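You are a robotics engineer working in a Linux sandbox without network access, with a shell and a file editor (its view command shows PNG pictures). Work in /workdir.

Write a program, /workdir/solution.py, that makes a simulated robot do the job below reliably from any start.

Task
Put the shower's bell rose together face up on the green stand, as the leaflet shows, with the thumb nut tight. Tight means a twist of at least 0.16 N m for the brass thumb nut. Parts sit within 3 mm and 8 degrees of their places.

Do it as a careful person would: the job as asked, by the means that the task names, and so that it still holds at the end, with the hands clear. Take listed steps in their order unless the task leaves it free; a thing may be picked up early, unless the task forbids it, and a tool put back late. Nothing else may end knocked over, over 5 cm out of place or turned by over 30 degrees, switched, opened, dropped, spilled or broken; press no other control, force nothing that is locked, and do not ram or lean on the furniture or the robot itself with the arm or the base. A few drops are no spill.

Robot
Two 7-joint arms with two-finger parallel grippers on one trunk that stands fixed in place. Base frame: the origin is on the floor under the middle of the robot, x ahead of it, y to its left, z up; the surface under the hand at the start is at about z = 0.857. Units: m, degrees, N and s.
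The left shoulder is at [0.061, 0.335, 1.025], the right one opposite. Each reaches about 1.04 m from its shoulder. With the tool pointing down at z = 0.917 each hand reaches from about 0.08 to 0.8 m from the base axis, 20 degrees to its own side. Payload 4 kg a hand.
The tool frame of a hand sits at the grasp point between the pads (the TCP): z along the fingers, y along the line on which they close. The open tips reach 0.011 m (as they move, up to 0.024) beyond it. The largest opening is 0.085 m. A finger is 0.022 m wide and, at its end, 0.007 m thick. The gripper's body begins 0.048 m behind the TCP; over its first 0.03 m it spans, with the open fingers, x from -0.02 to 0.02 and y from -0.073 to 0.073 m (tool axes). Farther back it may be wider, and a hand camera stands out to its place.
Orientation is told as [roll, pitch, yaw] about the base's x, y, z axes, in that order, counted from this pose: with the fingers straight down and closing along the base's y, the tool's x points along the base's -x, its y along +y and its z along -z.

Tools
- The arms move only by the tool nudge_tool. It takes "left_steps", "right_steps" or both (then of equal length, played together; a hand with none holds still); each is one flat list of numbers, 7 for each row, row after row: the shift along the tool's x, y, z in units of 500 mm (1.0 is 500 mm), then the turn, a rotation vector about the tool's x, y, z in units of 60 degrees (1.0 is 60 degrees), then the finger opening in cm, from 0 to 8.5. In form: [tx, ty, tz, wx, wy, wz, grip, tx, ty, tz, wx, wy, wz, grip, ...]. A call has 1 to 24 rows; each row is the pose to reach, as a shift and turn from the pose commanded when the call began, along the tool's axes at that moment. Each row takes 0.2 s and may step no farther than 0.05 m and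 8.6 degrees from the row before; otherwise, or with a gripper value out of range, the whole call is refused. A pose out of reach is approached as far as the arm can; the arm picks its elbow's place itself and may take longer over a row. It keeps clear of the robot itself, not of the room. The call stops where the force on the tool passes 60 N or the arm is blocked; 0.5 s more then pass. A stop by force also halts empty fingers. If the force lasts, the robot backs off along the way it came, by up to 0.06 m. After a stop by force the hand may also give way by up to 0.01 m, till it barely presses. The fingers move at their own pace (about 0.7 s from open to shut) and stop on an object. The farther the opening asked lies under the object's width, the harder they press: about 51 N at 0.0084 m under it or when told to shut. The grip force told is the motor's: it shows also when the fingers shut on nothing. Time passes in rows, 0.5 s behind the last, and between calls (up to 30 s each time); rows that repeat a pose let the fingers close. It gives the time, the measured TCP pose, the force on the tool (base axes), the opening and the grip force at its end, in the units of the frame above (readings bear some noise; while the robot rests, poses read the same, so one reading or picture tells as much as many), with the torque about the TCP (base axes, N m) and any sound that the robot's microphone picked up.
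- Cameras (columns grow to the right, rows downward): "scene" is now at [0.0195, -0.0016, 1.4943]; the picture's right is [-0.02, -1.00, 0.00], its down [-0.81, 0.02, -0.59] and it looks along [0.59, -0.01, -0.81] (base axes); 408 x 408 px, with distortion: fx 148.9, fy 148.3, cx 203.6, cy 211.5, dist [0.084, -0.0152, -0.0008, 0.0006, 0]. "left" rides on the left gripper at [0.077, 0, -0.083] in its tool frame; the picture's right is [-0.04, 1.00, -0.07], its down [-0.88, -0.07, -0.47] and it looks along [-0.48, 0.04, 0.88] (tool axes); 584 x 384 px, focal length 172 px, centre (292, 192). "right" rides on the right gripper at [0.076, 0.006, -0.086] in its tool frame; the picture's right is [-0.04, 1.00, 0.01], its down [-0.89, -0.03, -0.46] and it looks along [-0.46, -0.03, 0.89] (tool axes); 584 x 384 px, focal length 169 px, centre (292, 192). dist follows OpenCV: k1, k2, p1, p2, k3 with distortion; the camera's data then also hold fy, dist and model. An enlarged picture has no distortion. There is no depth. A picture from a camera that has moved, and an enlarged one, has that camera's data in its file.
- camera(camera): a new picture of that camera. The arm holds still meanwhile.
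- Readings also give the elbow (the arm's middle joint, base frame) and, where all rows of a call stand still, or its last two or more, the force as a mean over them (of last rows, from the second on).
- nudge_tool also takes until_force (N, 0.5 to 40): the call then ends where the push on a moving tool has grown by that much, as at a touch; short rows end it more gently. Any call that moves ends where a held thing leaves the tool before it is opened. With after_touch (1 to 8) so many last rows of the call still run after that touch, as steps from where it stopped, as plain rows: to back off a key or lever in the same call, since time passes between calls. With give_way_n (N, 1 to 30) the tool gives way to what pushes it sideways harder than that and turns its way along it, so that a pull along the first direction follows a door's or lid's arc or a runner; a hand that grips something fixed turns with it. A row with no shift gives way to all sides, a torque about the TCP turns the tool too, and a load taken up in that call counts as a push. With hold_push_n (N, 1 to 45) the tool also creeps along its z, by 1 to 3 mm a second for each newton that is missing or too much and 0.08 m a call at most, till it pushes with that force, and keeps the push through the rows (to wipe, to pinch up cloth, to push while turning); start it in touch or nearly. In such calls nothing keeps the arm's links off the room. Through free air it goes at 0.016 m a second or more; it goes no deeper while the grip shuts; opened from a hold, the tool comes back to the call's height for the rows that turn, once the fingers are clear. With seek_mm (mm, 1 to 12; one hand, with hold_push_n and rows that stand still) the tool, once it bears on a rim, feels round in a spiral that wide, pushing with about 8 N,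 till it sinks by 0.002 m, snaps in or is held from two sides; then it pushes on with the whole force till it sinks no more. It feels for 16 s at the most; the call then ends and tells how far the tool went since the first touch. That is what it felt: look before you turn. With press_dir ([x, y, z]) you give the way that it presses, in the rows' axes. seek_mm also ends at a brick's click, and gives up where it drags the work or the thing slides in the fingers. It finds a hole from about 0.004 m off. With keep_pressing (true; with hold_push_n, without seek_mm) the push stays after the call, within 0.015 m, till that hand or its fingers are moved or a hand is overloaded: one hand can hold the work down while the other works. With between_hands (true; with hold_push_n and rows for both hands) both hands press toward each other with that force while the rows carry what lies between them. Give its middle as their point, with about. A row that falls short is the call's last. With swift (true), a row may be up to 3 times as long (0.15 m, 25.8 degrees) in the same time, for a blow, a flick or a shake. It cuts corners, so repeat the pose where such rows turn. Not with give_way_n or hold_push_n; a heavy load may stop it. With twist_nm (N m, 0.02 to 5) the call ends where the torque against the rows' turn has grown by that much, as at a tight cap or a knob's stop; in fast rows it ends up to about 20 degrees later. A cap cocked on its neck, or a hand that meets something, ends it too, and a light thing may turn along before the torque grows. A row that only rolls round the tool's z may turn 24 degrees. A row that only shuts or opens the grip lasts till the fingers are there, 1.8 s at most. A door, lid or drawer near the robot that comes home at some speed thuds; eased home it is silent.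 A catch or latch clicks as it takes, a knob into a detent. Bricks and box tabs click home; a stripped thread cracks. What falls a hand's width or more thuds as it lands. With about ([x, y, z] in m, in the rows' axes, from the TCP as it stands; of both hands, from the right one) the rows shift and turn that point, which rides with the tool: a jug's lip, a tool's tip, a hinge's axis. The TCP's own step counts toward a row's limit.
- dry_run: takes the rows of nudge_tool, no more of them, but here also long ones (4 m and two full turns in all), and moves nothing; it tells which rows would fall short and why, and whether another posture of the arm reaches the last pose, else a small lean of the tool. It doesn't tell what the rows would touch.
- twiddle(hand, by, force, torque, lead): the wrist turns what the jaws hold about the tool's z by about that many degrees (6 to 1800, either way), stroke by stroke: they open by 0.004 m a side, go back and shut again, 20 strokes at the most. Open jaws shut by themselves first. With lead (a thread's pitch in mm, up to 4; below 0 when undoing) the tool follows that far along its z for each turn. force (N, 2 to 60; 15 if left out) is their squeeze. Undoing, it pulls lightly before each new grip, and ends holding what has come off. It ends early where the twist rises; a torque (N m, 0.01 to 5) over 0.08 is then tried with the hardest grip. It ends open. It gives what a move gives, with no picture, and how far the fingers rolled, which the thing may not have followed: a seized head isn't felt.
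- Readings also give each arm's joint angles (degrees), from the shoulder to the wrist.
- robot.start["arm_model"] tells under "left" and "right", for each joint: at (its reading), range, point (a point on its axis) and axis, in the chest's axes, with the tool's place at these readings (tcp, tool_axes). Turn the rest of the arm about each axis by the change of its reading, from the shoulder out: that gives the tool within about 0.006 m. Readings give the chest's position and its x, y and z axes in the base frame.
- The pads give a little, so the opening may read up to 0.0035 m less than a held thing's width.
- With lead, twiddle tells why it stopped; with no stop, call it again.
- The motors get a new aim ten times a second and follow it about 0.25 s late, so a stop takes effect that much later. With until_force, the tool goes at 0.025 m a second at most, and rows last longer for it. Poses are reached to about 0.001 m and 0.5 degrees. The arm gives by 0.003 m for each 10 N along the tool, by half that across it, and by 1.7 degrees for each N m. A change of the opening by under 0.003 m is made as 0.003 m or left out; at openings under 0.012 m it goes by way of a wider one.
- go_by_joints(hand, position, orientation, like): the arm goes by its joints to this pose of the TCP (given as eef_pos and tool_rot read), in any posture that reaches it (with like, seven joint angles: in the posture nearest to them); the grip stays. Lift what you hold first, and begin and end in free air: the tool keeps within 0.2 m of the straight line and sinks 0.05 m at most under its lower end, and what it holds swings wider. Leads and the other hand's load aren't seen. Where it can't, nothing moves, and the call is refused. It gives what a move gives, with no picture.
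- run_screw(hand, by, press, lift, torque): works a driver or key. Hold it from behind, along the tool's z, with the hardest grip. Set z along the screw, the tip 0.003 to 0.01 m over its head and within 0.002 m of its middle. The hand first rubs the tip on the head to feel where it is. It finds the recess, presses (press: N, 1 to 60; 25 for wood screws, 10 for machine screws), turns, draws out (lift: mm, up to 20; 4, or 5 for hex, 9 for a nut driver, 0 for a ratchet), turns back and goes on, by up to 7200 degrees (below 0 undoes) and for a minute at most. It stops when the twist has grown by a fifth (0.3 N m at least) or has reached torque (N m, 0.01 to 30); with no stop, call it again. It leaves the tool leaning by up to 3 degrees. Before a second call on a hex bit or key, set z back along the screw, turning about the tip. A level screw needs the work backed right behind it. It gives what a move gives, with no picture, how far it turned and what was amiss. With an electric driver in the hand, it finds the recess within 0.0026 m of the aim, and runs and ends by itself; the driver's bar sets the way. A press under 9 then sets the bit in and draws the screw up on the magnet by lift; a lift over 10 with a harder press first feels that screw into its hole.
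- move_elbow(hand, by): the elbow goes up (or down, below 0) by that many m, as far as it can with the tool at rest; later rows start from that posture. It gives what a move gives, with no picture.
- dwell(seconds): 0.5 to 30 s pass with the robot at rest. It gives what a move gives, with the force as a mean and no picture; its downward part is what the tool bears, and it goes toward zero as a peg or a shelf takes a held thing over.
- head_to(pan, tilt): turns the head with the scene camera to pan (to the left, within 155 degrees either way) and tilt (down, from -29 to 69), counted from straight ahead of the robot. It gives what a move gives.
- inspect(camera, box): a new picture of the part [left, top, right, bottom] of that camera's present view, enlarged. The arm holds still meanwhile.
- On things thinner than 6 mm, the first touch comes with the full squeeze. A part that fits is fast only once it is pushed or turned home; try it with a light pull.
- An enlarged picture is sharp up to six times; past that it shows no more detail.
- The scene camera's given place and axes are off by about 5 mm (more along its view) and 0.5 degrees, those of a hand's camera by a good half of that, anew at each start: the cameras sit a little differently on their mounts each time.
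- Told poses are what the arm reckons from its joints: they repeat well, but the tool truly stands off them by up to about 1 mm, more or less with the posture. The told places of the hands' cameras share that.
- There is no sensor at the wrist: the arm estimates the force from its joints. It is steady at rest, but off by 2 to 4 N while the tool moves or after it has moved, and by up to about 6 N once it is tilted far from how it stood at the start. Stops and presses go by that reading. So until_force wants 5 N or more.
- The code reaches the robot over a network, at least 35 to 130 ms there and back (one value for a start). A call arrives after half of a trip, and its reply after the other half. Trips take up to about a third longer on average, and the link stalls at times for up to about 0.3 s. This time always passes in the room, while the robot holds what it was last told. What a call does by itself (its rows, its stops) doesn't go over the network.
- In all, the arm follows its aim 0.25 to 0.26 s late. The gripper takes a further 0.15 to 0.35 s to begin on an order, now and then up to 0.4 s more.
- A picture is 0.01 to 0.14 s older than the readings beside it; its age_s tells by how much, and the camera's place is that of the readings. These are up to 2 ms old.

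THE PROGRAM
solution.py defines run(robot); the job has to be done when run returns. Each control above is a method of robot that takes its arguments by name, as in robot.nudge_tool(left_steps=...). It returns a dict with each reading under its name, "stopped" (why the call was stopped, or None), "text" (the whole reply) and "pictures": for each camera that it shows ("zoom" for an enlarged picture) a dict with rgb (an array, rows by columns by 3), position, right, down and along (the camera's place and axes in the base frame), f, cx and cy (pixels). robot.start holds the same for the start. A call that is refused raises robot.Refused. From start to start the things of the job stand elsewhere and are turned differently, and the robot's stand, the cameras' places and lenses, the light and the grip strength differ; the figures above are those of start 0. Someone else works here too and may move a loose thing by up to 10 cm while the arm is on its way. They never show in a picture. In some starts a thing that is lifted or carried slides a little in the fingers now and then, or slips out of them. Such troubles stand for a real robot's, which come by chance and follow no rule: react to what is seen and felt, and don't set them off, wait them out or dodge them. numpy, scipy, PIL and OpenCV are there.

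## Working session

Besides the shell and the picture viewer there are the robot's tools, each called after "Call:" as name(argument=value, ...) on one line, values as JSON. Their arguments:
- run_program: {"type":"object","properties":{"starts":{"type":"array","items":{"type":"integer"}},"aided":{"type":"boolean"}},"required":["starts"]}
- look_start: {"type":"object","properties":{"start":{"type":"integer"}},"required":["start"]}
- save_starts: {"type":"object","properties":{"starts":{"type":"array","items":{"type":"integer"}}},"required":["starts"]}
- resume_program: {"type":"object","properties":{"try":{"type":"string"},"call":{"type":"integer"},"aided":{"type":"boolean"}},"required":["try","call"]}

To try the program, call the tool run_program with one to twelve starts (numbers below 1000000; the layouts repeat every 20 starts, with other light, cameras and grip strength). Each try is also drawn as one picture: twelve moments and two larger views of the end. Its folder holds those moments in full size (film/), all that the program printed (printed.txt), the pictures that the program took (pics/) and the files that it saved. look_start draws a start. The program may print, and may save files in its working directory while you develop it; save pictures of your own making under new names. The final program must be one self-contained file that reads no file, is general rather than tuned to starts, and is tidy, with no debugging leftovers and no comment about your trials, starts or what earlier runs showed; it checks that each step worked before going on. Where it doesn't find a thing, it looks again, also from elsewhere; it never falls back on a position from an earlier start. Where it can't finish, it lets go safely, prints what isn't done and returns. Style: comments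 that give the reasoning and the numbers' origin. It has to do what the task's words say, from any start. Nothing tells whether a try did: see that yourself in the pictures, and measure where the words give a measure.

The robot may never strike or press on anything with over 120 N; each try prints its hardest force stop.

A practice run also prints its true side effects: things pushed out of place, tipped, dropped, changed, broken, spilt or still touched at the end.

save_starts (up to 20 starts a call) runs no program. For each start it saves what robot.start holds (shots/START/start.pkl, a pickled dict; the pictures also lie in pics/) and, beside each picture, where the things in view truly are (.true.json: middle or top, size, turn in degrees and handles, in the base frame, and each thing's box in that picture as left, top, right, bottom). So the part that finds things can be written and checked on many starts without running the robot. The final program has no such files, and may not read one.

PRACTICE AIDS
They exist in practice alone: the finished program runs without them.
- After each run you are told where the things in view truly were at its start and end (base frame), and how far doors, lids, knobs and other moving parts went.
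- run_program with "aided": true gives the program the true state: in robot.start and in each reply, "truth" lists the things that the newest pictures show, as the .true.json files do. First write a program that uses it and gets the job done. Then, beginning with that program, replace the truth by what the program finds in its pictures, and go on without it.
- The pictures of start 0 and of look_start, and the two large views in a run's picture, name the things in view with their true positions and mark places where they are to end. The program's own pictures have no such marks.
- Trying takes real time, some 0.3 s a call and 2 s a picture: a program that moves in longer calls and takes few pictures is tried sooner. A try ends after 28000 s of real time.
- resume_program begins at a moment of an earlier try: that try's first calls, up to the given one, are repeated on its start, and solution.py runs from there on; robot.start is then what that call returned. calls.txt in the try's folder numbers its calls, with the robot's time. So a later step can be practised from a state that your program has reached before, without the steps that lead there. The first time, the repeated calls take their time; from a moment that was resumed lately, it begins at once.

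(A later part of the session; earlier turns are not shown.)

```bash
cd /workdir && cat src/c_vision.py
```

```text
# ---------------------------------------------------------------- seeing

# foot: middle of the underside; axis: the thing's own "up"; quality: share of its edges found
Pose = namedtuple("Pose", "foot axis quality")
DARK = 12               # added to all grey levels, so that the grain of dark places does not count
LEAST_COLOUR = 0.4
LEAST_QUALITY = 0.45


class View:
    """One picture and its camera. error: the camera's shift and turn on its mount, in tool axes."""

    def __init__(self, picture, tool_axes, error):
        self.rgb = picture["rgb"].astype(np.float32)
        self.f = picture["f"]
        self.centre = np.array([picture["cx"], picture["cy"]]) - 0.5     # arrays count pixel middles
        self.tool_axes = tool_axes
        self.told_pos = np.array(picture["position"], float)
        told = np.stack([picture["right"], picture["down"], picture["along"]], 1)
        self.told_axes = Rotation.from_matrix(told).as_matrix()
        self.correct(error)

    def correct(self, error):
        self.pos = self.told_pos + self.tool_axes @ error[:3]
        self.axes = turn(self.tool_axes @ error[3:]) @ self.told_axes

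    def project(self, points):
        d = (points - self.pos) @ self.axes
        return d[..., :2] / np.maximum(d[..., 2:], 1e-3) * self.f + self.centre

    def grain(self, point):
        """The size of a pixel at that point."""
        return abs((point - self.pos) @ self.axes[:, 2]) / self.f

    def on_plane(self, pixels, point, normal=UP):
        rays = np.c_[(pixels - self.centre) / self.f, np.ones(len(pixels))] @ self.axes.T
        return self.pos + rays * ((point - self.pos) @ normal / (rays @ normal))[:, None]

    def sample(self, pixels):
        pixels = pixels.astype(np.float32)
        return cv2.remap(self.rgb, pixels[..., 0], pixels[..., 1], cv2.INTER_LINEAR, borderMode=cv2.BORDER_REPLICATE)

    def inside(self, pixels):
        return ((pixels > 2) & (pixels < np.array(self.rgb.shape[1::-1]) - 3)).all(-1)

    def plan(self, centre, axis, cells, step):
        """The plane through centre as seen straight along axis, and where the picture covers it."""
        u, v = across(axis)
        g = np.arange(-cells, cells + 1) * step
        pixels = self.project(centre + g[:, None, None] * u + g[:, None] * v)
        return self.sample(pixels), self.inside(pixels)

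    def edges(self, points, outward, along, reach, sign):
        """The strongest edge within reach of each expected edge point, to a fraction of a pixel."""
        at = self.project(points)
        tangent = unit(self.project(points + along * 1e-4) - at)
        normal = tangent[:, ::-1] * [1, -1]
        scale = ((self.project(points + outward * 1e-4) - at) * normal).sum(1) / 1e-4
        normal *= np.sign(scale)[:, None]
        span = max(1.5, reach * np.abs(scale).mean())
        d = np.arange(-span - 3, span + 3.1, 0.25)
        lines = at[:, None] + normal[:, None] * d[:, None]
        profile = sum(self.sample(lines + k * tangent[:, None]) for k in (-1, 0, 1)) / 3
        slope = gaussian_filter1d(profile, 3, axis=1, order=1) * 4
        strength = np.linalg.norm(slope, axis=2) if sign == 0 else sign * slope.sum(2) / 3 ** 0.5
        best = np.where(np.abs(d) <= span, strength, -1).argmax(1).clip(1, len(d) - 2)
        before, peak, after = (strength[np.arange(len(at)), best + k] for k in (-1, 0, 1))
        shift = 0.5 * (before - after) / np.minimum(before - 2 * peak + after, -1e-6)
        found = (peak > 2.5) & (peak >= before) & (peak >= after) & self.inside(at)      # 2.5: the grain
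        return at + normal * (d[best] + 0.25 * shift.clip(-1, 1))[:, None], found


def across(axis):
    u = unit(np.cross([0, 1, 0], axis))
    return u, np.cross(axis, u)


def search(view, thing, foot, radius, axis=UP):
    """The likeliest places of the thing's foot within radius, best first, as (score 0..1, place).

    The score is the share of its rings along which an edge runs the right way, whatever the
    contrast, times how well its band has the right colour.
    """
    step = max(view.grain(foot + axis * thing.height * MM), thing.width * MM / 80, radius / 450)
    reach = int(radius / step) + 1
    pad = int(max(thing.width / 2, thing.band.outer) * MM / step) + 4
    g = np.arange(-pad, pad + 1) * step
    r, angle = np.hypot(g[:, None], g), np.arctan2(g, g[:, None])
    u, v = across(axis)
    facing = np.cos(angle) * ((view.pos - foot) @ u) + np.sin(angle) * ((view.pos - foot) @ v) - r

    def total(image, kernel):
        return cv2.filter2D(image.astype(np.float32), -1, kernel.astype(np.float32))[pad:-pad, pad:-pad]

    def plan(height):
        rgb, seen = view.plan(foot + axis * height * MM, axis, reach + pad, step)
        return rgb + DARK, seen

    score, sought = 0, 0
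    for ring in thing.rings:
        circle = np.exp(-0.5 * ((r - ring.radius * MM) / step) ** 2)
        arc = circle * (ring.side * facing >= 0) / circle.sum() * ring.weight
        sought += arc.sum()
        rgb, seen = plan(ring.height)
        du, dv = np.gradient(cv2.GaussianBlur(np.log(rgb), (0, 0), 0.8), axis=(0, 1))
        if ring.sign:
            du, dv = du.mean(2), dv.mean(2)
            size = (np.hypot(du, dv) + 0.03) * ring.sign
            first, second, turns = du / size, dv / size, 1
        else:                           # doubled angles make an edge and its opposite alike
            size = (du * du + dv * dv).mean(2) + 0.03 ** 2
            first, second, turns = (du * du - dv * dv).mean(2) / size, 2 * (du * dv).mean(2) / size, 2
        score += total(first * seen, arc * np.cos(turns * angle)) + total(second * seen, arc * np.sin(turns * angle))
    rgb, seen = plan(thing.band.height)
    band = (r > thing.band.inner * MM - step / 2) & (r < thing.band.outer * MM + step / 2)
    score *= (0.3 + 0.7 * total(thing.band.colour(*rgb.transpose(2, 0, 1)) * seen, band / band.sum())) / sought

    g = np.arange(-reach, reach + 1) * step
    score[np.hypot(g[:, None], g) > radius] = -1
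    places = []
    for _ in range(3):
        i, j = np.unravel_index(score.argmax(), score.shape)
        places.append((float(score[i, j]), foot + g[i] * u + g[j] * v))
        score[np.hypot(g[:, None] - g[i], g - g[j]) < min(thing.width * MM / 2, radius / 4)] = -1
    return places


def fit(views, thing, foot, axis=UP, free="xyz"):
    """Fit the thing's rings to the pictures' edges; free names what may change (a, b: its tilt)."""
    x = np.r_[foot / MM, axis[:2] / axis[2] * 20]           # a tilt counts as mm at 20 mm radius
    chosen = ["xyzab".index(letter) for letter in free]
    grain = max(view.grain(foot) for view in views) / MM

    def pose(values):
        y = x.copy()
        y[chosen] = values
        return y[:3] * MM, unit(np.r_[y[3:] / 20, 1])

    def misfit(values):
        foot, axis = pose(values)
        middles = [foot + axis * ring.height * MM for _, ring, _ in found]
        return np.concatenate([np.linalg.norm(view.on_plane(pixels, middle, axis) - middle, axis=1) / MM - ring.radius
                               for (view, ring, pixels), middle in zip(found, middles)])

    for reach in (1.2, 0.8, 0.4):
        foot, axis = pose(x[chosen])
        outward = heading(np.arange(0, 360, 4.0))[:, :2] @ np.array(across(axis))
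        found, sought = [], 0
        for view in views:
            for ring in thing.rings:
                points = foot + (axis * ring.height + outward * ring.radius) * MM
                sharp = ring.side * ((view.pos - points) * outward).sum(1) >= 0
                if sharp.any():
                    out = outward[sharp]
                    pixels, ok = view.edges(points[sharp], out, np.cross(axis, out), reach * MM, ring.sign)
                    found.append((view, ring, pixels[ok]))
                    sought += sharp.sum()
        if sum(len(pixels) for _, _, pixels in found) < 12:
            return Pose(foot, axis, 0.0)
        x[chosen] = least_squares(misfit, x[chosen], loss="cauchy", f_scale=reach / 4).x
    return Pose(*pose(x[chosen]), float((np.abs(misfit(x[chosen])) < max(0.2, 0.5 * grain)).sum() / sought))


def socket_misfit(view, edges, x):
    """How far (mm) edge points lie off the socket's two hexagons with middle x[:3] (mm) and turn x[3]."""
    centre, flats = x[:3] * MM, heading(x[3] + np.arange(0, 360, 60))
    return np.concatenate([((view.on_plane(pixels, centre) - centre) @ flats.T).max(1) / MM - width / 2
                           for width, pixels in edges])


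def fit_socket(view, centre):
    """Fit the hexagonal top of the stand's socket. Gives its pose, its turn and its edge points."""
    # The corners reach beyond 21.6 mm and the flats do not, so the brightness there tells the turn.
    angles = np.arange(0, 360, 3.0)
    brightness = view.sample(view.project(centre + heading(angles) * 21.6 * MM)[None])[0].sum(1)
    x = np.r_[centre / MM, np.degrees(np.angle(brightness @ np.exp(6j * np.radians(angles)))) / 6 + 30]
    spread = np.tile(np.linspace(-0.23, 0.23, 10), 6)[:, None]
    for reach in (2.5, 1.2, 0.5):
        outward = heading(x[3] + np.repeat(np.arange(0, 360, 60), 10))
        along, edges = np.cross(UP, outward), []
        for width, sign in ((24.66, 1), (40.23, -1)):       # across the flats, inside and outside
            pixels, ok = view.edges((x[:3] + (outward / 2 + along * spread) * width) * MM, outward, along, reach * MM, sign)
            edges.append((width, pixels[ok]))
        if sum(len(pixels) for _, pixels in edges) < 12:
            return Pose(centre, UP, 0.0), 0.0, edges
        x = least_squares(lambda y: socket_misfit(view, edges, y), x, loss="soft_l1", f_scale=0.2).x
    return Pose(x[:3] * MM, UP, float((np.abs(socket_misfit(view, edges, x)) < 0.25).sum() / 120)), x[3], edges


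def colour_match(view, thing, pose):
    """The share of the thing's band that has the right colour."""
    outward = heading(np.arange(0, 360, 6.0))[:, :2] @ np.array(across(pose.axis))
    radii = np.linspace(thing.band.inner, thing.band.outer, 4)[:, None, None]
    rgb = view.sample(view.project(pose.foot + (pose.axis * thing.band.height + radii * outward) * MM))
    return float(thing.band.colour(*(rgb.mean(0) + DARK).T).mean())


def recognise(view, thing, foot, radius, axis=UP, free="xyz"):
    """The thing's pose if the picture shows it within radius of foot, else None."""
    best = Pose(foot, axis, 0.0)
    for place in [foot] + [place for _, place in search(view, thing, foot, radius, axis)]:
        pose = fit_socket(view, place)[0] if thing is STAND else fit([view], thing, place, axis, free)
        if pose.quality > best.quality and (thing is STAND or colour_match(view, thing, pose) > LEAST_COLOUR):
            best = pose
        if best.quality > 0.85:
            break
    return best if best.quality > LEAST_QUALITY else None


def fit_camera(views, near):
    """Find how the camera really sits on the hand from views of the socket from opposite sides and
    two heights. A shift along the fingers does not show that way and is left at zero."""
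    sightings = [fit_socket(view, search(view, STAND, near, 15 * MM)[0][1]) for view in views]

    def misfit(x):
        for view in views:
            view.correct(np.insert(x[4:], 2, 0) * MM)
        return np.concatenate([socket_misfit(view, edges, x) for view, (_, _, edges) in zip(views, sightings)])

    x = least_squares(misfit, np.r_[near / MM, sightings[0][1], np.zeros(5)], loss="soft_l1", f_scale=0.2).x
    return Pose(x[:3] * MM, UP, float((np.abs(misfit(x)) < 0.5).sum() / 120 / len(views))), np.insert(x[4:], 2, 0) * MM


def free_ground(view, thing, foot, holder):
    """A function that tells how far points are from anything that stands on the ground round the thing."""
    step, cells = 0.5 * MM, 160
    rgb, seen = view.plan(foot, UP, cells, step)
    g = np.arange(-cells, cells + 1) * step

    def distance(point):
        return np.hypot(foot[0] + g[:, None] - point[0], foot[1] + g - point[1])

    top = view.on_plane(view.project(foot + UP * thing.height * MM)[None], foot)[0]
    own = np.minimum(distance(foot), distance(top)) < (thing.width / 2 * 1.08 + 1.5) * MM
    # Shadows change the brightness but hardly the hue, so the ground is told by its hue.
    shade = np.log(cv2.GaussianBlur(rgb, (0, 0), 1.2) + 6)
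    hue = shade - shade.mean(2, keepdims=True)
    ground = np.median(hue[seen & ~own & (distance(foot) < (thing.width / 2 + 12) * MM)], axis=0)
    other = (np.linalg.norm(hue - ground, axis=2) > 0.2) & seen & ~own
    other = cv2.morphologyEx(other.astype(np.uint8), cv2.MORPH_OPEN, np.ones((3, 3), np.uint8))
    room = cv2.distanceTransform(1 - other, cv2.DIST_L2, 5) * step
    # The board's lip and the bell's holder have the board's own hue. The lip runs 5 mm wide along
    # the table, which is the one patch larger than any part.
    _, labels, stats, _ = cv2.connectedComponentsWithStats(other)
    wide = np.isin(labels, 1 + np.flatnonzero(stats[1:, 2:4].max(1) * step > 0.11))
    room = np.minimum(room, cv2.distanceTransform(1 - wide.astype(np.uint8), cv2.DIST_L2, 5) * step - 5 * MM)
    room = np.minimum(room, distance(holder) - 21 * MM)
    return lambda points: room[tuple(np.rint((points - foot)[:, :2] / step + cells).astype(int).T)]
```

```bash
cd /workdir && cat src/d_hand.py src/z_dev.py
```

```text
# ---------------------------------------------------------------- moving

WIDE = 0.085            # the largest opening


def finger_reach(gap):
    """How far the fingertips stand beyond the TCP at that opening (they swing on links)."""
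    return np.interp(gap / MM, [12, 30, 44, 58, 65, 85], [24.3, 23.7, 21.9, 19.5, 17.8, 11]) * MM


def tip_drop(axes, gap):
    """How far the lowest corner of the fingertips (22 by 7 mm each) lies under the TCP."""
    return np.abs(axes[2]) @ [11 * MM, gap / 2 + 7 * MM, finger_reach(gap)]


class Hand:
    """One arm. A pose is a position, a yaw that counts whole turns, and a lean (rotation vector)."""

    def __init__(self, robot, side):
        self.robot, self.side = robot, side
        model = robot.start["arm_model"][side]
        self.shoulder = np.array(robot.start["chest position"]) + model["point"][1]
        self.sense = np.sign(model["axis"][0][2])       # the two arms' roll joints count opposite ways
        self.yaw = 0.0
        self.read(robot.start)
        self.adopt()
        self.opening = min(self.gap, WIDE)
        self.error = np.zeros(6)
        self.lens = robot.start["pictures"][side]
        self.mount = self.axes.T @ (self.lens["position"] - self.pos)
        self.mount_axes = self.axes.T @ np.stack([self.lens[key] for key in ("right", "down", "along")], 1)

    def read(self, reply):
        self.pos = np.array(reply[self.side + "_eef_pos"])
        self.axes = Rotation.from_euler("xyz", reply[self.side + "_tool_rot"], degrees=True).as_matrix() @ attitude(0)
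        self.gap = reply[self.side + "_finger_gap"]
        self.joints = np.array(reply[self.side + "_joint angles"])
        self.lean = swing(-UP, self.axes[:, 2])
        level = turn(-self.lean) @ self.axes
        self.yaw += (np.degrees(np.arctan2(-level[0, 1], level[1, 1])) - self.yaw + 180) % 360 - 180
        return reply

    def adopt(self):
        """Take the measured pose as the commanded one, as the robot does after a stop."""
        self.aim = np.r_[self.pos, self.yaw, self.lean]

    def move(self, pos=None, yaw=None, lean=None, opening=None, pace=0.04, rest=1, **options):
        """Go there in a straight line, pace metres a row. False if the move was cut short."""
        goal = self.aim.copy()
        for part, value in ((slice(0, 3), pos), (3, yaw), (slice(4, 7), lean)):
            if value is not None:
                goal[part] = value
        if opening is not None:
            self.opening = min(opening, WIDE)
        change = goal - self.aim
        angle = abs(change[3]) + np.degrees(np.linalg.norm(change[4:]))
        count = max(1, int(np.ceil(max(np.linalg.norm(change[:3]) / pace, angle / 8))))
        path = [self.aim + change * k / count for k in range(1, count + 1)] + [goal] * rest
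        while path:
            batch, path = path[:22], path[22:]          # 22 rows of 8 degrees stay under half a turn
            axes = attitude(self.aim[3], self.aim[4:])
            rows = [np.r_[axes.T @ (pose[:3] - self.aim[:3]) / 0.5,
                          Rotation.from_matrix(axes.T @ attitude(pose[3], pose[4:])).as_rotvec(degrees=True) / 60,
                          self.opening * 100] for pose in batch]
            self.yaw = (self.aim[3] + batch[-1][3]) / 2
            reply = self.read(self.robot.nudge_tool(**{self.side + "_steps": np.concatenate(rows).tolist()}, **options))
            self.aim = batch[-1]
            if reply["stopped"] or "out of reach" in reply["text"]:
                self.adopt()
                if "left the tool" in reply["text"]:
                    raise Mishap("it slipped out of the fingers")
                return False
        return True

    def move_exactly(self, pos, yaw=None, lean=None):
        """The motors take their aim in steps of 1 mm and 0.5 degrees: get onto the nearest one."""
        arrived = self.move(pos, yaw, lean, pace=0.02)
        goal = self.aim.copy()
        for _ in range(4):
            miss = goal - np.r_[self.pos, self.yaw, self.lean]
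            miss *= np.abs(miss) > [0.55 * MM, 0.55 * MM, 0.9 * MM, 0.6, 0.006, 0.006, 0.006]
            if not (arrived and miss.any()):
                break
            self.aim = goal - miss
            arrived = self.move(goal[:3], goal[3], goal[4:])
        return arrived

    def lower(self, height, force=6, pace=2 * MM):
        """Go down to that height of the TCP unless something is in the way; the distance left."""
        for _ in range(3):      # the force is only estimated, so a stop counts once it repeats
            before = self.pos[2]
            self.move(np.r_[self.aim[:2], height], pace=pace, rest=0, until_force=force)
            if self.pos[2] < height + MM or self.pos[2] > before - 0.7 * MM:
                break
        return self.pos[2] - height

    def rise(self, height):
        if self.pos[2] < height - 2 * MM:
            self.move(np.r_[self.aim[:2], height], lean=self.stretch(np.r_[self.aim[:2], height]), pace=0.02, rest=0)

    def bearing(self, pos):
        return np.degrees(np.arctan2(*(pos - self.shoulder)[1::-1]))

    def outward(self, pos, degrees):
        """The lean that points the fingers away from the shoulder by that angle."""
        return np.cross(heading(self.bearing(pos)), UP) * np.radians(degrees)

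    def stretch(self, pos):
        """The least lean with which the arm reaches pos: the wrist lies 0.31 m behind the TCP, and
        upper arm and forearm span 0.735 m when quite straight."""
        for degrees in range(0, 41, 2):
            lean = self.outward(pos, degrees)
            if np.linalg.norm(pos + turn(lean) @ UP * 0.31 - self.shoulder) < 0.722:
                break
        return lean

    def take_posture(self, pos, yaw):
        """Go to pos with the elbow up and the wrist unwound, where no joint is near its end."""
        bearing = self.bearing(pos)
        try:
            self.read(self.robot.go_by_joints(
                hand=self.side, position=pos.tolist(), orientation=[0, 0, (yaw + 180) % 360 - 180],
                like=[bearing * self.sense, 10, 0, 85, 0, 85, ((yaw - bearing) % 360 - 180) * self.sense]))
        except self.robot.Refused:
            self.move(pos, yaw, UPRIGHT)
        self.yaw += 360 * round((yaw - self.yaw) / 360)
        self.adopt()

    def twiddle(self, by, torque):
        """Turn a nut on its 1 mm thread and let go of it. True if the twist rose to that torque."""
        self.yaw -= by / 2
        reply = self.read(self.robot.twiddle(hand=self.side, by=by, torque=torque, lead=float(np.sign(by))))
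        self.adopt()
        self.opening = self.gap
        return "torque asked for" in (reply["stopped"] or "")

    def look(self, point, size):
        """An enlarged picture that takes in a ball of that diameter round the point."""
        d = (point - self.pos - self.axes @ self.mount) @ self.axes @ self.mount_axes
        depth = max(d[2], 0.02)
        rows, columns = self.lens["rgb"].shape[:2]
        # Past six times an enlargement shows no more.
        half = np.array([columns, rows]) / 2 * np.clip(size * self.lens["f"] * np.linalg.norm(d) / depth ** 2 / rows, 1 / 6, 1)
        middle = np.clip(d[:2] / depth * self.lens["f"] + [self.lens["cx"], self.lens["cy"]], half, [columns, rows] - half)
        reply = self.robot.inspect(camera=self.side, box=np.r_[middle - half, middle + half].tolist())
        return View(reply["pictures"]["zoom"], self.axes, self.error)


# ---- development wrapper: log and save
import pickle, traceback, builtins
np.set_printoptions(precision=4, suppress=True, linewidth=200)
_LOG = []; _D = []; _C = []; _S = dict(truth={}, t=0, n=0, tag='', first={}, ev=[])
def print(*a, **k):
    _LOG.append('%6.1f #%d ' % (_S['t'], _S['n']) + ' '.join(str(x) for x in a))
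def _short(x):
    if isinstance(x, Thing): return x.name
    if isinstance(x, Pose): return 'Pose(%s ax%s q%.2f)' % ((x.foot / MM).round(1), np.degrees(x.axis[:2]).round(1), x.quality)
    if isinstance(x, np.ndarray): return str((x / MM).round(1)) if x.size < 8 else 'arr'
    if isinstance(x, View): return 'v%d' % x.idx
    if isinstance(x, (list, tuple)): return '[' + ','.join(_short(y) for y in x[:2]) + ']'
    if isinstance(x, float): return '%.3f' % x
    return str(x)[:30]
class _Robot:
    def __init__(s, r): s.r = r; s.start = r.start; s.Refused = r.Refused
    def __getattr__(s, name):
        def call(**kw):
            r = getattr(s.r, name)(**kw); _S['n'] += 1; _S['t'] = r.get('t', _S['t'])
            _C.append((_S['n'], name, _S['t'], _S['tag'], r.get('right_eef_pos'), r.get('right_tool_rot'), r.get('right_finger_gap'), r.get('right_force'), r.get('right_torque'), r.get('right_joint angles'), r.get('stopped'), r.get('left_eef_pos'), r.get('left_force'), r.get('left_joint angles'), r.get('fingers rolled')))
            if name == 'inspect':
                _S['last'] = r
                for t in r.get('truth', []):
                    if 'foot_top_z' in t and any(t['name'].endswith(T) for T in ('stand','bell','limiter','screen','disc','gasket','plate','nut','board')):
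                        _S['truth'][t['name']] = t
            elif r.get('stopped') or 'out of reach' in r['text'] or 'sound' in r['text']:
                extra = [l for l in r['text'].split('\n') if not l.startswith(('stops so far', 'fingers rolled', 'strokes', 't:', 'left_', 'right_', 'chest', 'head pan', 'right joints', 'left joints'))]
                if 'as much as was asked' not in str(r.get('stopped')) or len(extra) > 1: print('!!', name, r.get('fingers rolled', ''), extra, r.get('right_eef_pos'))
            return r
        return call
_look = Hand.look
def look(self, point, size):
    v = _look(self, point, size); v.idx = len(_D); r = _S['last']
    _D.append(dict(pic=r['pictures']['zoom'], p=self.pos.copy(), R=self.axes.copy(), err=self.error.copy(), truth=r.get('truth'), point=point, size=size, tag=_S['tag'], gap=self.gap, n=_S['n']))
    return v
Hand.look = look
def _true(thing):
    for t in _S['last'].get('truth') or []:
        if t['name'].endswith(thing.name.replace('stud', 'bell')) and 'foot_top_z' in t:
            return 'TRUE %s z%s yaw%d tilt%d' % ([round(c * 1000) for c in t['centre'][:2]], [round(c * 1000) for c in t['foot_top_z']], t['yaw'], t['tilt'])
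    return ''
def _wrap(owner, name, enter=False):
    f = owner[name] if isinstance(owner, dict) else getattr(owner, name)
    def g(*a, **k):
        args = [x for x in a if not isinstance(x, (Job, Hand))]; th = next((x for x in a if isinstance(x, Thing)), None)
        old = _S['tag']
        if enter: _S['tag'] = old + '/' + name + (':' + th.name.split()[-1] if th else ''); print('>>', _S['tag'], 'joints', a[0].hand.joints.round(0))
        try: r = f(*a, **k)
        finally: _S['tag'] = old
        if name == 'search': print('      search', _short(args[0]), th.name, 'r', round(args[3] / MM), [(round(s, 2), _short(p)) for s, p in r[:2]])
        elif name == 'recognise': print('      rec', _short(args[0]), th.name.split()[-1], _short(r), _true(th))
        else: print('<<', name, th.name if th else '', _short(r), 'gap %.1f' % (a[0].hand.gap / MM) if isinstance(a[0], Job) else '', _short(a[0].held) if name == 'measure_held' else '', 'foot %.1f' % ((a[0].held_foot() - a[0].base)[2] / MM) if name == 'thread_on' else '')
        return r
    if isinstance(owner, dict): owner[name] = g
    else: setattr(owner, name, g)
_fit = fit
def fit(views, thing, *a, **k):
    r = _fit(views, thing, *a, **k)
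    if len(views) > 1: print('seated', thing.name, ((r.foot - _S['job'].seat(thing)) / MM).round(1), np.degrees(r.axis[:2]).round(1), round(r.quality, 2))
    return r
_init = Job.__init__
def _i(self, robot): _S['job'] = self; _init(self, robot)
Job.__init__ = _i
for _n in ('search', 'recognise', 'fit_camera'): _wrap(globals(), _n)
for _n in ('find', 'pick', 'measure_held', 'carry', 'put', 'seated_tilt', 'tighten', 'run_down', 'restart_nut', 'hold_stand', 'pry_off_gasket', 'choose_grasp', 'calibrate', 'note_places', 'let_go', 'centre_gasket', 'insert_bell', 'thread_on'):
    if hasattr(Job, _n): _wrap(Job, _n, True)
_run = run
def run(robot):
    try: _run(_Robot(robot))
    except BaseException: print(traceback.format_exc())
    open('log.txt', 'w').write('\n'.join(_LOG) + '\n')
    for d in _D: d['pic'] = dict(d['pic'], rgb=cv2.imencode('.png', d['pic']['rgb'])[1])
    pickle.dump(_D, open('D.pkl', 'wb')); pickle.dump(_C, open('C.pkl', 'wb'))
    builtins.print('\n'.join(l[:160] for l in _LOG if ' The ' in l or 'Not done' in l or 'Done' in l).replace(': all seven parts were seen in their seats, and the thumb nut is tight', '')[-500:], _LOG[-1][-300:] if 'Traceback' in _LOG[-1] else '')
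```

```bash
cd /workdir && sed -n 1,400p src/e_job.py
```

```text
# ---------------------------------------------------------------- the job

TABLE = 0.86            # m; only for the first look, then a touch on the stand gives the real height
# Over the table:
BOARD = 6 * MM          # the face of the parts board
STAND_FACE = 20 * MM
SOCKET_TOP = 32 * MM
CRUISE = 140 * MM       # the TCP; the fingertips then pass 15 mm over the stud of the mounted bell
SURVEY = 310 * MM       # the TCP; the fingertips then pass over the leaflet, which is 270 mm tall
# Over the bell's foot:
RIM = 60 * MM
STUD = 80 * MM

WORK_YAW = -90          # the hand's camera is then on the side away from the leaflet
WALL_RADIUS = 23.5 * MM     # from the gasket's middle to the TCP when it is held by its wall
NUT_GRIP = 6 * MM       # the fingertips over the nut's foot, so that they miss the plate's nubs
TORQUE = 0.25           # N m; half as much again as the 0.16 asked for, since it is only estimated


class Job:
    def __init__(self, robot):
        self.hand, self.helper = Hand(robot, "right"), Hand(robot, "left")
        self.table = TABLE
        self.base = None        # the floor of the socket, where the bell's foot goes
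        self.stack = [STAND]    # what is put together so far
        self.tight = False
        self.places = {}        # name -> where a loose part's foot is thought to be
        self.homes = {}         # name -> the place and yaw of its first grasp: there it can be put down
        self.holder = None      # where the bell stood on the board
        self.held = None        # the pose of the part in the fingers, in tool axes
        self.way_back = []      # the left hand's poses on its way to the stand

    # ---- finding

    def seat(self, thing):
        return self.base + UP * thing.seat * MM

    def cruise_to(self, pos, yaw=WORK_YAW, opening=None):
        hand, pos = self.hand, np.r_[pos[:2], self.table + CRUISE]
        hand.rise(pos[2])
        if hand.pos[2] > pos[2] + 0.05:     # from high up, over the place first and only then down
            hand.move(np.r_[pos[:2], hand.aim[2]], yaw, hand.stretch(np.r_[pos[:2], hand.aim[2]]), rest=0)
        hand.move(pos, yaw, hand.stretch(pos), opening, rest=2)

    def look_at(self, thing, foot, margin=15 * MM, axis=UP):
        return self.hand.look(foot + axis * thing.height * MM, thing.width * MM + 2 * margin)

    def spot(self, thing, place):
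        """The thing's pose if it shows near that place from where the hand is, else None."""
        view = self.look_at(thing, place)
        return recognise(view, thing, place, 15 * MM) or recognise(view, thing, place, 15 * MM, free="xyzab")

    def guesses(self, thing, expected):
        """Places worth going to: the expected one, then what wider views from several sides show."""
        hand, levels = self.hand, [expected[2]]
        if thing not in self.stack:     # a part that fell may lie on the board or table, the stand or the bell
            levels = [self.table + BOARD / 2, self.table + STAND_FACE, self.seat(thing)[2] + 2 * MM]

        def scan(middle, radius):
            view = hand.look(np.r_[middle[:2], levels[0]], 2 * radius)
            hits = [hit for z in levels for hit in search(view, thing, np.r_[middle[:2], z], radius)]
            for _, place in sorted(hits, key=lambda hit: -hit[0])[:5]:
                pose = self.spot(thing, place)      # the leaflet shows the same shapes: be sure before going
                if pose:
                    yield pose.foot

        if self.base is not None:
            yield expected
            self.cruise_to(expected - attitude(WORK_YAW)[:, 0] * 60 * MM)
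            yield from scan(expected, 0.14)         # things are moved by 0.1 m at most
        for x, y, yaw in ((0.4, -0.08, -20), (0.33, 0.05, -170), (0.36, -0.25, -170), (0.36, -0.25, -20)):
            hand.rise(self.table + SURVEY)
            hand.move(np.array([x, y, self.table + SURVEY]), yaw, UPRIGHT, WIDE, rest=2)
            yield from scan(hand.pos + hand.axes[:, 0] * 0.03, 0.45)

    def find(self, thing, expected):
        """Bring the camera over the thing and give the place of its foot."""
        for place in self.guesses(thing, expected):
            # With the hand 37 mm back, the camera looks nearly straight down and past the fingers.
            self.cruise_to(place - attitude(WORK_YAW)[:, 0] * 37 * MM, opening=WIDE)
            pose = self.spot(thing, place)
            if pose:
                return pose.foot
        raise GiveUp(f"I cannot find the {thing.name} lying right side up")

    def get_ready(self):
        """Park the left hand out of the way and bring both arms into a known posture."""
        for hand, pos, yaw in ((self.helper, [0.36, 0.4, 1.19], 60), (self.hand, [0.4, -0.08, 1.19], -20)):
            hand.move(np.r_[hand.pos[:2], max(hand.pos[2], TABLE + SURVEY)])
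            hand.move(pos)
            hand.take_posture(np.array(pos), yaw)

    def calibrate(self):
        """Measure the stand's place, and on it how the hand's camera really sits."""
        hand = self.hand
        for _ in range(4):
            top, views = self.find(STAND, UP * (TABLE + SOCKET_TOP)), []
            for yaw, back, height in ((-110, 0, 0.15), (-40, 0.04, 0.15), (-40, 0.04, 0.075), (-40, -0.01, 0.075),
                                      (-220, 0.04, 0.075), (-220, -0.01, 0.075), (-220, 0.04, 0.15)):
                hand.move(top + UP * height - attitude(yaw)[:, 0] * back, yaw, rest=3)
                views.append(hand.look(top, 0.07))
            pose, error = fit_camera(views, top)
            if pose.quality < 0.7:
                continue
            # The fingertips, 27 mm apart, both land on the socket's top: that gives the camera's
            # shift along the fingers, which is allowed 14 mm either way.
            touch = pose.foot + UP * finger_reach(27 * MM)
            hand.move(touch + UP * 30 * MM, WORK_YAW, opening=27 * MM)
            hand.move_exactly(touch + UP * 14 * MM)
            touched = hand.lower(touch[2] - 14 * MM, pace=MM) > 1.5 * MM
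            error[2] = touch[2] - hand.pos[2]
            top, hand.error = pose.foot - UP * error[2], error
            self.cruise_to(top - attitude(WORK_YAW)[:, 0] * 37 * MM, opening=WIDE)
            again = self.spot(STAND, top)
            if touched and again and apart(again.foot, top) < 2 * MM:
                self.base, self.table = top - UP * STAND.seat * MM, top[2] - SOCKET_TOP
                return
            hand.error = np.zeros(6)
        raise GiveUp("I cannot measure the stand")

    def note_places(self):
        """One wide picture tells where to begin looking for each part. The board lies left of the stand."""
        self.hand.move(np.array([0.4, -0.02, self.table + 0.3]), -20, opening=WIDE, rest=2)
        view = self.hand.look(np.array([0.38, 0, self.table]), 0.42)
        middle = np.r_[self.base[:2] + [0, 0.25], self.table + BOARD]
        self.places = {thing.name: search(view, thing, middle, 0.24)[0][1] for thing in PARTS}

    # ---- taking up and letting go

    def choose_grasp(self, thing, foot, opening, lean, shunned):
        """The yaw and the TCP's offset that leave the fingers most room, away from the shunned yaws."""
        hand = self.hand
        room = (lambda points: 1.0) if thing is BELL else free_ground(hand.look(foot, 0.16), thing, foot, self.holder)
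        beside_bell = BELL in self.stack and foot[2] < self.base[2] + RIM - 15 * MM
        options = []
        for yaw in np.arange(-330, -25, 5) + 5 * round(hand.bearing(foot) / 5):        # the wrist's range
            x, y = attitude(yaw).T[:2]
            for sides in ([-1], [1]) if thing is GASKET else ([-1, 1],):
                shift = sides[0] * WALL_RADIUS if thing is GASKET else 0
                # A finger is 22 mm wide, and 11 mm thick at the height of the parts' tops.
                outward = np.linspace(thing.width / 2 * MM + 3 * MM, abs(shift) + opening / 2 + 11 * MM, 7)
                clear = min(9 * MM, np.min(room(np.array([foot + x * a + y * b * side for side in sides for b in outward
                                                          for a in np.linspace(-11, 11, 7) * MM]))))
                if beside_bell:     # the knuckles and the camera, as discs of 22 mm radius, must miss the bell too
                    bulges = [y * b for b in np.linspace(-45, 45, 7)] + [x * 77 + y * b for b in (-25, 0, 25)]
                    clear = min([clear] + [apart(foot + y * shift + b * MM, self.base) - 52 * MM for b in bulges])
                uneven = tip_drop(attitude(yaw, lean), opening) - finger_reach(opening)
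                tried = sum(abs((yaw - other + 90) % 180 - 90) < 25 for other in shunned)
                options.append(((clear - 2 * uneven) / MM - 5 * tried - abs(yaw - WORK_YAW) / 100, yaw, y * shift))
        return max(options, key=lambda option: option[0])[1:]

    def pick(self, thing, foot, shunned):
        """Take the thing up and measure how it lies in the fingers."""
        hand = self.hand
        if self.holder is None:
            self.holder = foot
        # The soft gasket is taken by its wall, so that it stays round; its curve adds 2 mm to the wall's 4.4.
        width = (6.4 if thing is GASKET else thing.width) * MM
        opening = width + (11 if thing in (BELL, GASKET) else 8) * MM
        # The fingertips' height over the foot: flat parts are taken low, the bell by its rim.
        tips = 48 * MM if thing is BELL else NUT_GRIP if thing is NUT else 1.5 * MM
        lean = hand.stretch(foot + heading(hand.bearing(foot)) * (thing is GASKET) * WALL_RADIUS + UP * (tips + 65 * MM))
        yaw, shift = self.choose_grasp(thing, foot, opening, lean, shunned)
        axes = attitude(yaw, lean)
        offset = np.r_[(shift - axes[:, 2] * finger_reach(width))[:2], tips + tip_drop(axes, width)]

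        self.cruise_to(foot + offset, yaw, opening)
        hand.lower((foot + offset)[2] + 40 * MM, force=12, pace=5 * MM)
        pose = recognise(self.look_at(thing, foot), thing, foot, 5 * MM, free="xyzab")
        if not pose:
            raise Mishap("it is no longer where it was")
        grip = pose.foot + offset
        hand.move_exactly(grip + UP * (thing.height * MM - tips + 9 * MM), lean=lean)
        shunned.append(yaw)     # should this grasp fail, the next one is from another side
        if hand.lower(grip[2]) > 2.5 * MM:
            raise Mishap("something is in the fingers' way")
        hand.move(opening=0, rest=2)
        if abs(hand.gap - width) > 3.5 * MM:
            hand.move(opening=max(opening, hand.gap + 6 * MM), rest=2)
            raise Mishap("the fingers did not close on it")
        self.homes.setdefault(thing.name, (pose.foot, yaw))
        self.held = Pose(hand.axes.T @ (pose.foot - hand.pos), hand.axes.T @ UP, 1.0)
        hand.move(hand.aim[:3] + UP * 25 * MM, pace=0.01)
        self.measure_held(thing)

    def measure_held(self, thing):
        """See how the thing lies in the fingers now. True if it has stayed as it was."""
        hand, before = self.hand, self.held
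        if hand.gap < 2 * MM:
            raise Mishap("it slipped out of the fingers")
        foot, axis = self.held_foot(), hand.axes @ before.axis
        view = self.look_at(thing, foot, 10 * MM, axis)
        pose = recognise(view, thing, foot, 10 * MM, axis, "xyzab")
        if not pose:
            raise Mishap("it lies badly in the fingers")
        if angle_between(pose.axis, axis) < 2:      # within the fit's scatter: keep the tilt, for a surer place
            pose = fit([view], thing, pose.foot, axis)
        self.held = Pose(hand.axes.T @ (pose.foot - hand.pos), hand.axes.T @ pose.axis, pose.quality)
        return np.linalg.norm(self.held.foot - before.foot) < 0.6 * MM and angle_between(pose.axis, axis) < 2

    def held_foot(self):
        return self.hand.pos + self.hand.axes @ self.held.foot

    def present(self, foot, yaw=WORK_YAW):
        """The hand's position, yaw and lean that hold the thing upright with its foot there."""
        lean = swing(attitude(yaw) @ self.held.axis, UP)
        return foot - attitude(yaw, lean) @ self.held.foot, yaw, lean

    def release(self, thing):
        hand = self.hand
        hand.move(opening=hand.gap + (12 if thing is BELL else 5.5) * MM, rest=3)
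        hand.move(hand.aim[:3] + UP * 14 * MM, pace=2.5 * MM)
        if thing is GASKET:     # a corner of the inner finger can lodge in the rubber and lift it again
            foot = self.held_foot()
            pose = recognise(self.look_at(thing, foot), thing, foot, 10 * MM, free="xyzab")
            if pose and pose.foot[2] > foot[2] - 7 * MM:
                hand.move(opening=0, rest=2)
                raise Mishap("it clings to a finger")
        self.held = None

    def pry_off_gasket(self):
        """Open and tip the hand towards the ring's far side: the ground under it levers it off the finger."""
        hand, foot = self.hand, self.held_foot()
        tips = hand.pos + hand.axes[:, 2] * finger_reach(0)
        lean = np.cross(UP, unit((foot - tips) * [1, 1, 0])) * np.radians(15)
        axes = attitude(hand.aim[3], lean)
        hand.move(opening=16 * MM, rest=3)
        hand.move(np.r_[(tips - axes[:, 2] * finger_reach(0))[:2], foot[2] + 2 * MM + tip_drop(axes, hand.gap)],
                  lean=lean, rest=2)
        self.held = None
        hand.move(hand.aim[:3] + UP * 20 * MM, pace=5 * MM, rest=0)

    def let_go(self, thing):
        """Empty the hand: a part that is still held goes back to its place on the board."""
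        hand = self.hand
        try:
            if self.held and hand.move(rest=3) and hand.gap > 2 * MM:
                home, yaw = self.homes[thing.name]
                if apart(self.held_foot(), home) > 20 * MM:
                    hand.move(hand.aim[:3] + UP * max(0, self.base[2] + STUD + 20 * MM - self.held_foot()[2]), pace=0.01)
                    hand.move(np.r_[(hand.aim[:2] + home[:2]) / 2, hand.aim[2]], pace=0.03, rest=0)
                hand.move(*self.present(home + UP * 25 * MM, yaw), pace=0.02)
                hand.lower(hand.pos[2] - 25 * MM)
                self.places[thing.name] = home
                self.pry_off_gasket() if thing is GASKET else self.release(thing)
        except Mishap:
            pass
        if self.held:           # it fell, so it is looked for under the hand first
            self.places[thing.name] = np.r_[self.held_foot()[:2], self.table + BOARD]
            self.held = None
        hand.rise(self.table + CRUISE)

    # ---- putting in place

    def carry(self, over):
        """Bring the held thing's foot to that height beside the work, and measure the work's place anew."""
        hand = self.hand
        top = DISC if self.stack[-1] is GASKET else self.stack[-1]      # black hardly shows on the dark rim
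        foot = self.held_foot()
        near = self.base + (foot - self.base) * min(1, 0.1 / max(apart(foot, self.base), MM))
        hand.move(*self.present(np.r_[near[:2], over]), pace=0.03, rest=0)      # high enough 0.1 m before the stud
        place = self.seat(top)
        for back in (37, 20, 50):
            hand.move(*self.present(np.r_[place[:2], over] - attitude(WORK_YAW)[:, 0] * back * MM), pace=0.03, rest=2)
            view = self.look_at(BELL, place + UP * (top.height - BELL.height) * MM)
            pose = recognise(view, top, place, 12 * MM, free="xy")
            if pose:
                break
            moved = self.spot(top, search(hand.look(place, 0.3), top, place, 0.12)[0][1])
            place = np.r_[moved.foot[:2], place[2]] if moved else place
        else:
            raise WorkMoved("I lost sight of the stand", top)
        # Parts have 0.5 mm of play round the stud. So the bell's own rings count while they show,
        # and after that the top part only tells whether the whole has been moved.
        base = np.r_[pose.foot[:2], self.base[2]]
        bell = fit([view], BELL, base, free="xy")
        if top is not STAND and bell.quality > 0.6:
            self.base = bell.foot
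        elif top is STAND or apart(base, self.base) > 1.3 * MM:
            self.base = base

    def aim(self, thing, foot):
        """Hold the thing's foot at that point, following it if it slides in the fingers."""
        for _ in range(4):
            self.hand.move_exactly(*self.present(foot))
            if self.measure_held(thing):
                break

    def insert_bell(self):
        """The hexagonal foot is hidden under the bell, so its turn is found by feel: it has about
        3 degrees of play either way, and fits once in every 60."""
        hand, top = self.hand, self.seat(STAND)
        for yaw in WORK_YAW + np.arange(-32, 33, 4):
            hand.move_exactly(*self.present(top + UP * 1.5 * MM, yaw))
            if hand.lower(self.present(self.base - UP * MM, yaw)[0][2], force=7) < 3 * MM:
                self.measure_held(BELL)
                return self.held_foot()[2] < self.base[2] + 3 * MM
        return False

    def thread_on(self, thing):
        """Lower the thing round the stud until it is seated or the fingertips are 1.2 mm over the
        bell's rim; the stud guides it for the rest of the way. True if the stud's tip did not stop it."""
        hand = self.hand
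        hand.lower(max(self.base[2] + RIM + 1.2 * MM + tip_drop(hand.axes, hand.gap),
                       self.present(self.seat(thing) - UP * MM)[0][2]))
        # The nut meets its thread 2.5 mm under the tip.
        return self.base[2] + STUD - self.held_foot()[2] > (1.3 if thing is NUT else 8) * MM

    def put(self, thing):
        hand = self.hand
        entry = UP * (STAND.seat * MM if thing is BELL else STUD)
        for miss in np.array([[0, 0, 0], [0, 0, 0], [1, 0, 0], [-1, 0, 0], [0, 1, 0], [0, -1, 0]]) * MM:
            self.carry((self.base + entry)[2] + 20 * MM)
            hand.move(*self.present(self.base + entry + UP * 20 * MM), pace=0.02, rest=0)
            # The gasket clears the stud widely and has to be exact only at the rim.
            self.aim(thing, self.base + miss + (UP * RIM if thing is GASKET else entry) + UP * 7 * MM)
            if self.insert_bell() if thing is BELL else self.thread_on(thing):
                self.places[thing.name] = self.seat(thing)
                return self.run_down() if thing is NUT else self.release(thing)
        raise Mishap("it does not go into its place")

    def seated_tilt(self, thing):
        """The thing's tilt in degrees if it lies at the height of its seat, else None. Two slanted
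        views from different sides give both."""
        seat, views = self.seat(thing), []
        for offset in ([0, 0, 0], [-45, 45, 0]):
            self.cruise_to(seat + attitude(WORK_YAW) @ offset * MM, opening=WIDE)
            views.append(self.hand.look(seat + UP * thing.height * MM, 0.085))
        pose = recognise(views[0], thing, seat, 12 * MM) or recognise(views[1], thing, seat, 12 * MM)
        pose = pose and fit(views, thing, pose.foot, free="xyzab")
        if pose and pose.quality > LEAST_QUALITY and abs(pose.foot[2] - seat[2]) < 2.8 * MM:
            return angle_between(pose.axis, UP)
        return None

    def centre_gasket(self, first_yaw):
        """Push a gasket off the rim: just over the rim the fingers close to its width, two ways."""
        hand, width = self.hand, (GASKET.width - 1) * MM
        pos = self.base + UP * (RIM + 1.5 * MM + finger_reach(width))
        for yaw in (first_yaw, first_yaw - 90):
            self.cruise_to(pos, yaw, width + 20 * MM)
            hand.move_exactly(pos + UP * 8 * MM)
            hand.lower(pos[2])
            hand.move(opening=width, rest=2)
            hand.move(opening=width + 20 * MM, rest=2)

    def settle(self, thing):
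        """True once the thing is seen in its seat, within the 3 mm and 8 degrees that the job allows."""
        tilt = self.seated_tilt(thing)
        # A gasket that is caught on the rim leans by only 4 to 6 degrees, yet would hold the plate up.
        for yaw in WORK_YAW + np.array([0, 45, 20]) if thing is GASKET else ():
            if tilt is not None and tilt < 2:
                break
            self.centre_gasket(yaw)
            tilt = self.seated_tilt(thing)
        return tilt is not None and tilt < 7

    # ---- the nut

    def nut_grip(self, foot):
        return foot + UP * (NUT_GRIP + finger_reach(NUT.width * MM))

    def surround_nut(self, foot, yaw):
        """Bring the open fingers down round the nut where it sits on the stud."""
        grip = self.nut_grip(foot)
        self.cruise_to(grip, yaw, 50 * MM)
        self.hand.move_exactly(grip + UP * 16 * MM, lean=UPRIGHT)
        if self.hand.lower(grip[2]) > 2.5 * MM:
            raise Mishap("something is in the fingers' way")

    def run_down(self):
        """Turn the nut lightly until it meets the plate. That takes six turns of 1 mm; half a turn at
        a time keeps the wrist off its end and the hand on the axis."""
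        hand, end = self.hand, self.nut_grip(self.seat(NUT))
        self.held, height = None, hand.pos[2]
        for _ in range(14):
            down = hand.twiddle(180, 0.06)
            height = max(end[2], height - 0.5 * MM)
            hand.move(np.r_[end[:2], height], hand.bearing(end) - 90, UPRIGHT, 36 * MM)
            if down:
                break

    def restart_nut(self, foot):
        """A nut that has stopped short is backed off, which rights it, and run down again."""
        self.surround_nut(foot, self.hand.bearing(foot) - 270)
        self.hand.twiddle(-180, TORQUE)
        self.run_down()

    def hold_stand(self):
        """The stand is light and would turn with the nut, so the left fingertips press it down. They
        come in at 45 degrees, which keeps the hands apart, and land 36 mm from the axis: outside the
        socket (23 mm) and inside the stand's narrow sides (45 mm), however it is turned."""
        helper = self.helper
        bearing = helper.bearing(self.base)
        yaw, lean = bearing + 90, helper.outward(self.base, 45)         # its camera on the robot's side
        axes = attitude(yaw, lean)
        pos = self.base - heading(bearing) * 34 * MM - axes[:, 2] * finger_reach(0)
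        pos[2] = self.table + STAND_FACE + tip_drop(axes, 0)
        self.way_back = [helper.aim.copy()]
```

```bash
cd /workdir && sed -n 401,900p src/e_job.py
```

```text
        for back, up in ((0.1, 0.1), (0.03, 0.02)):
            if not helper.move(pos - axes[:, 2] * back + UP * up, yaw, lean, opening=0, pace=0.03, rest=0):
                return
            self.way_back.append(helper.aim.copy())
        if helper.move_exactly(pos + UP * 8 * MM) and helper.lower(pos[2] - 6 * MM, pace=MM) < 10 * MM:
            helper.move(rest=12, hold_push_n=22, keep_pressing=True, press_dir=(axes.T @ -UP).tolist())

    def leave_stand(self):
        self.helper.adopt()
        while self.way_back:
            pose = self.way_back.pop()
            self.helper.move(pose[:3], pose[3], pose[4:], pace=0.02, rest=0)

    def tighten(self):
        """Tighten the nut while the other hand holds the stand. True if the torque was reached."""
        hand = self.hand
        self.base[:2] = self.find(NUT, self.seat(NUT))[:2]
        # Short strokes keep the hand's flat side, without the camera, towards the other hand.
        yaw = self.helper.bearing(self.base) - 160
        self.surround_nut(self.seat(NUT), yaw)
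        self.hold_stand()
        stops = 0
        for _ in range(12):
            stops = stops + 1 if hand.twiddle(40, TORQUE) else 0
            hand.move(self.nut_grip(self.seat(NUT)), yaw, UPRIGHT, 36 * MM)
            if stops == 2:      # an estimated torque counts once it repeats
                break
        return stops == 2

    # ---- the whole

    def mount(self, thing):
        shunned = []
        for _ in range(8):
            foot = self.places[thing.name] = self.find(thing, self.places[thing.name])
            at_seat_height = thing.name in self.homes and abs(foot[2] - self.seat(thing)[2]) < 3 * MM
            try:
                if thing is NUT and apart(foot, self.base) < NUT.width / 2 * MM:
                    self.restart_nut(foot)      # lifting it would lift the whole rose
                elif at_seat_height and apart(foot, self.base) > (PLATE.width / 2 if thing is NUT else 8) * MM:
                    self.base[:2] = foot[:2]    # the stand was moved with the thing on it
                else:
                    self.pick(thing, foot, shunned)
                    self.put(thing)
            except Mishap as what:
                print(f"The {thing.name}: {what}.")
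                self.let_go(thing)
                if isinstance(what, WorkMoved):
                    self.base[:2] = self.find(what.top, self.seat(what.top))[:2]
            if apart(self.places[thing.name], self.base) < 20 * MM and self.settle(thing):
                self.stack.append(thing)
                return
        raise GiveUp(f"the {thing.name} is not in its place after eight tries")

    def assemble(self):
        self.get_ready()
        self.calibrate()
        self.note_places()
        for thing in PARTS:
            self.mount(thing)
        for _ in range(3):
            try:
                self.tight = self.tighten()
            except Mishap as what:
                print(f"The {NUT.name}: {what}.")
            self.leave_stand()
            if self.tight:
                break
        if not (self.tight and self.settle(NUT)):
            raise GiveUp("the thumb nut does not get tight in its place")

    def stand_clear(self):
        """Put down whatever is held and take both hands away from the work."""
        self.leave_stand()
        if self.held:
            self.let_go(PARTS[len(self.stack) - 1])
        self.hand.rise(self.table + CRUISE + 0.08)


def run(robot):
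    job = Job(robot)
    try:
        job.assemble()
        print("Done: all seven parts were seen in their seats, and the thumb nut is tight.")
    except (GiveUp, Mishap, robot.Refused) as reason:
        left = [f"mounting the {thing.name}" for thing in PARTS if thing not in job.stack] + ["tightening the nut"]
        print(f"Stopped: {reason}. Not done: {', '.join(left)}.")
    try:
        job.stand_clear()
    except (Mishap, robot.Refused) as reason:
        print(f"The hands may not be clear: {reason}.")
```

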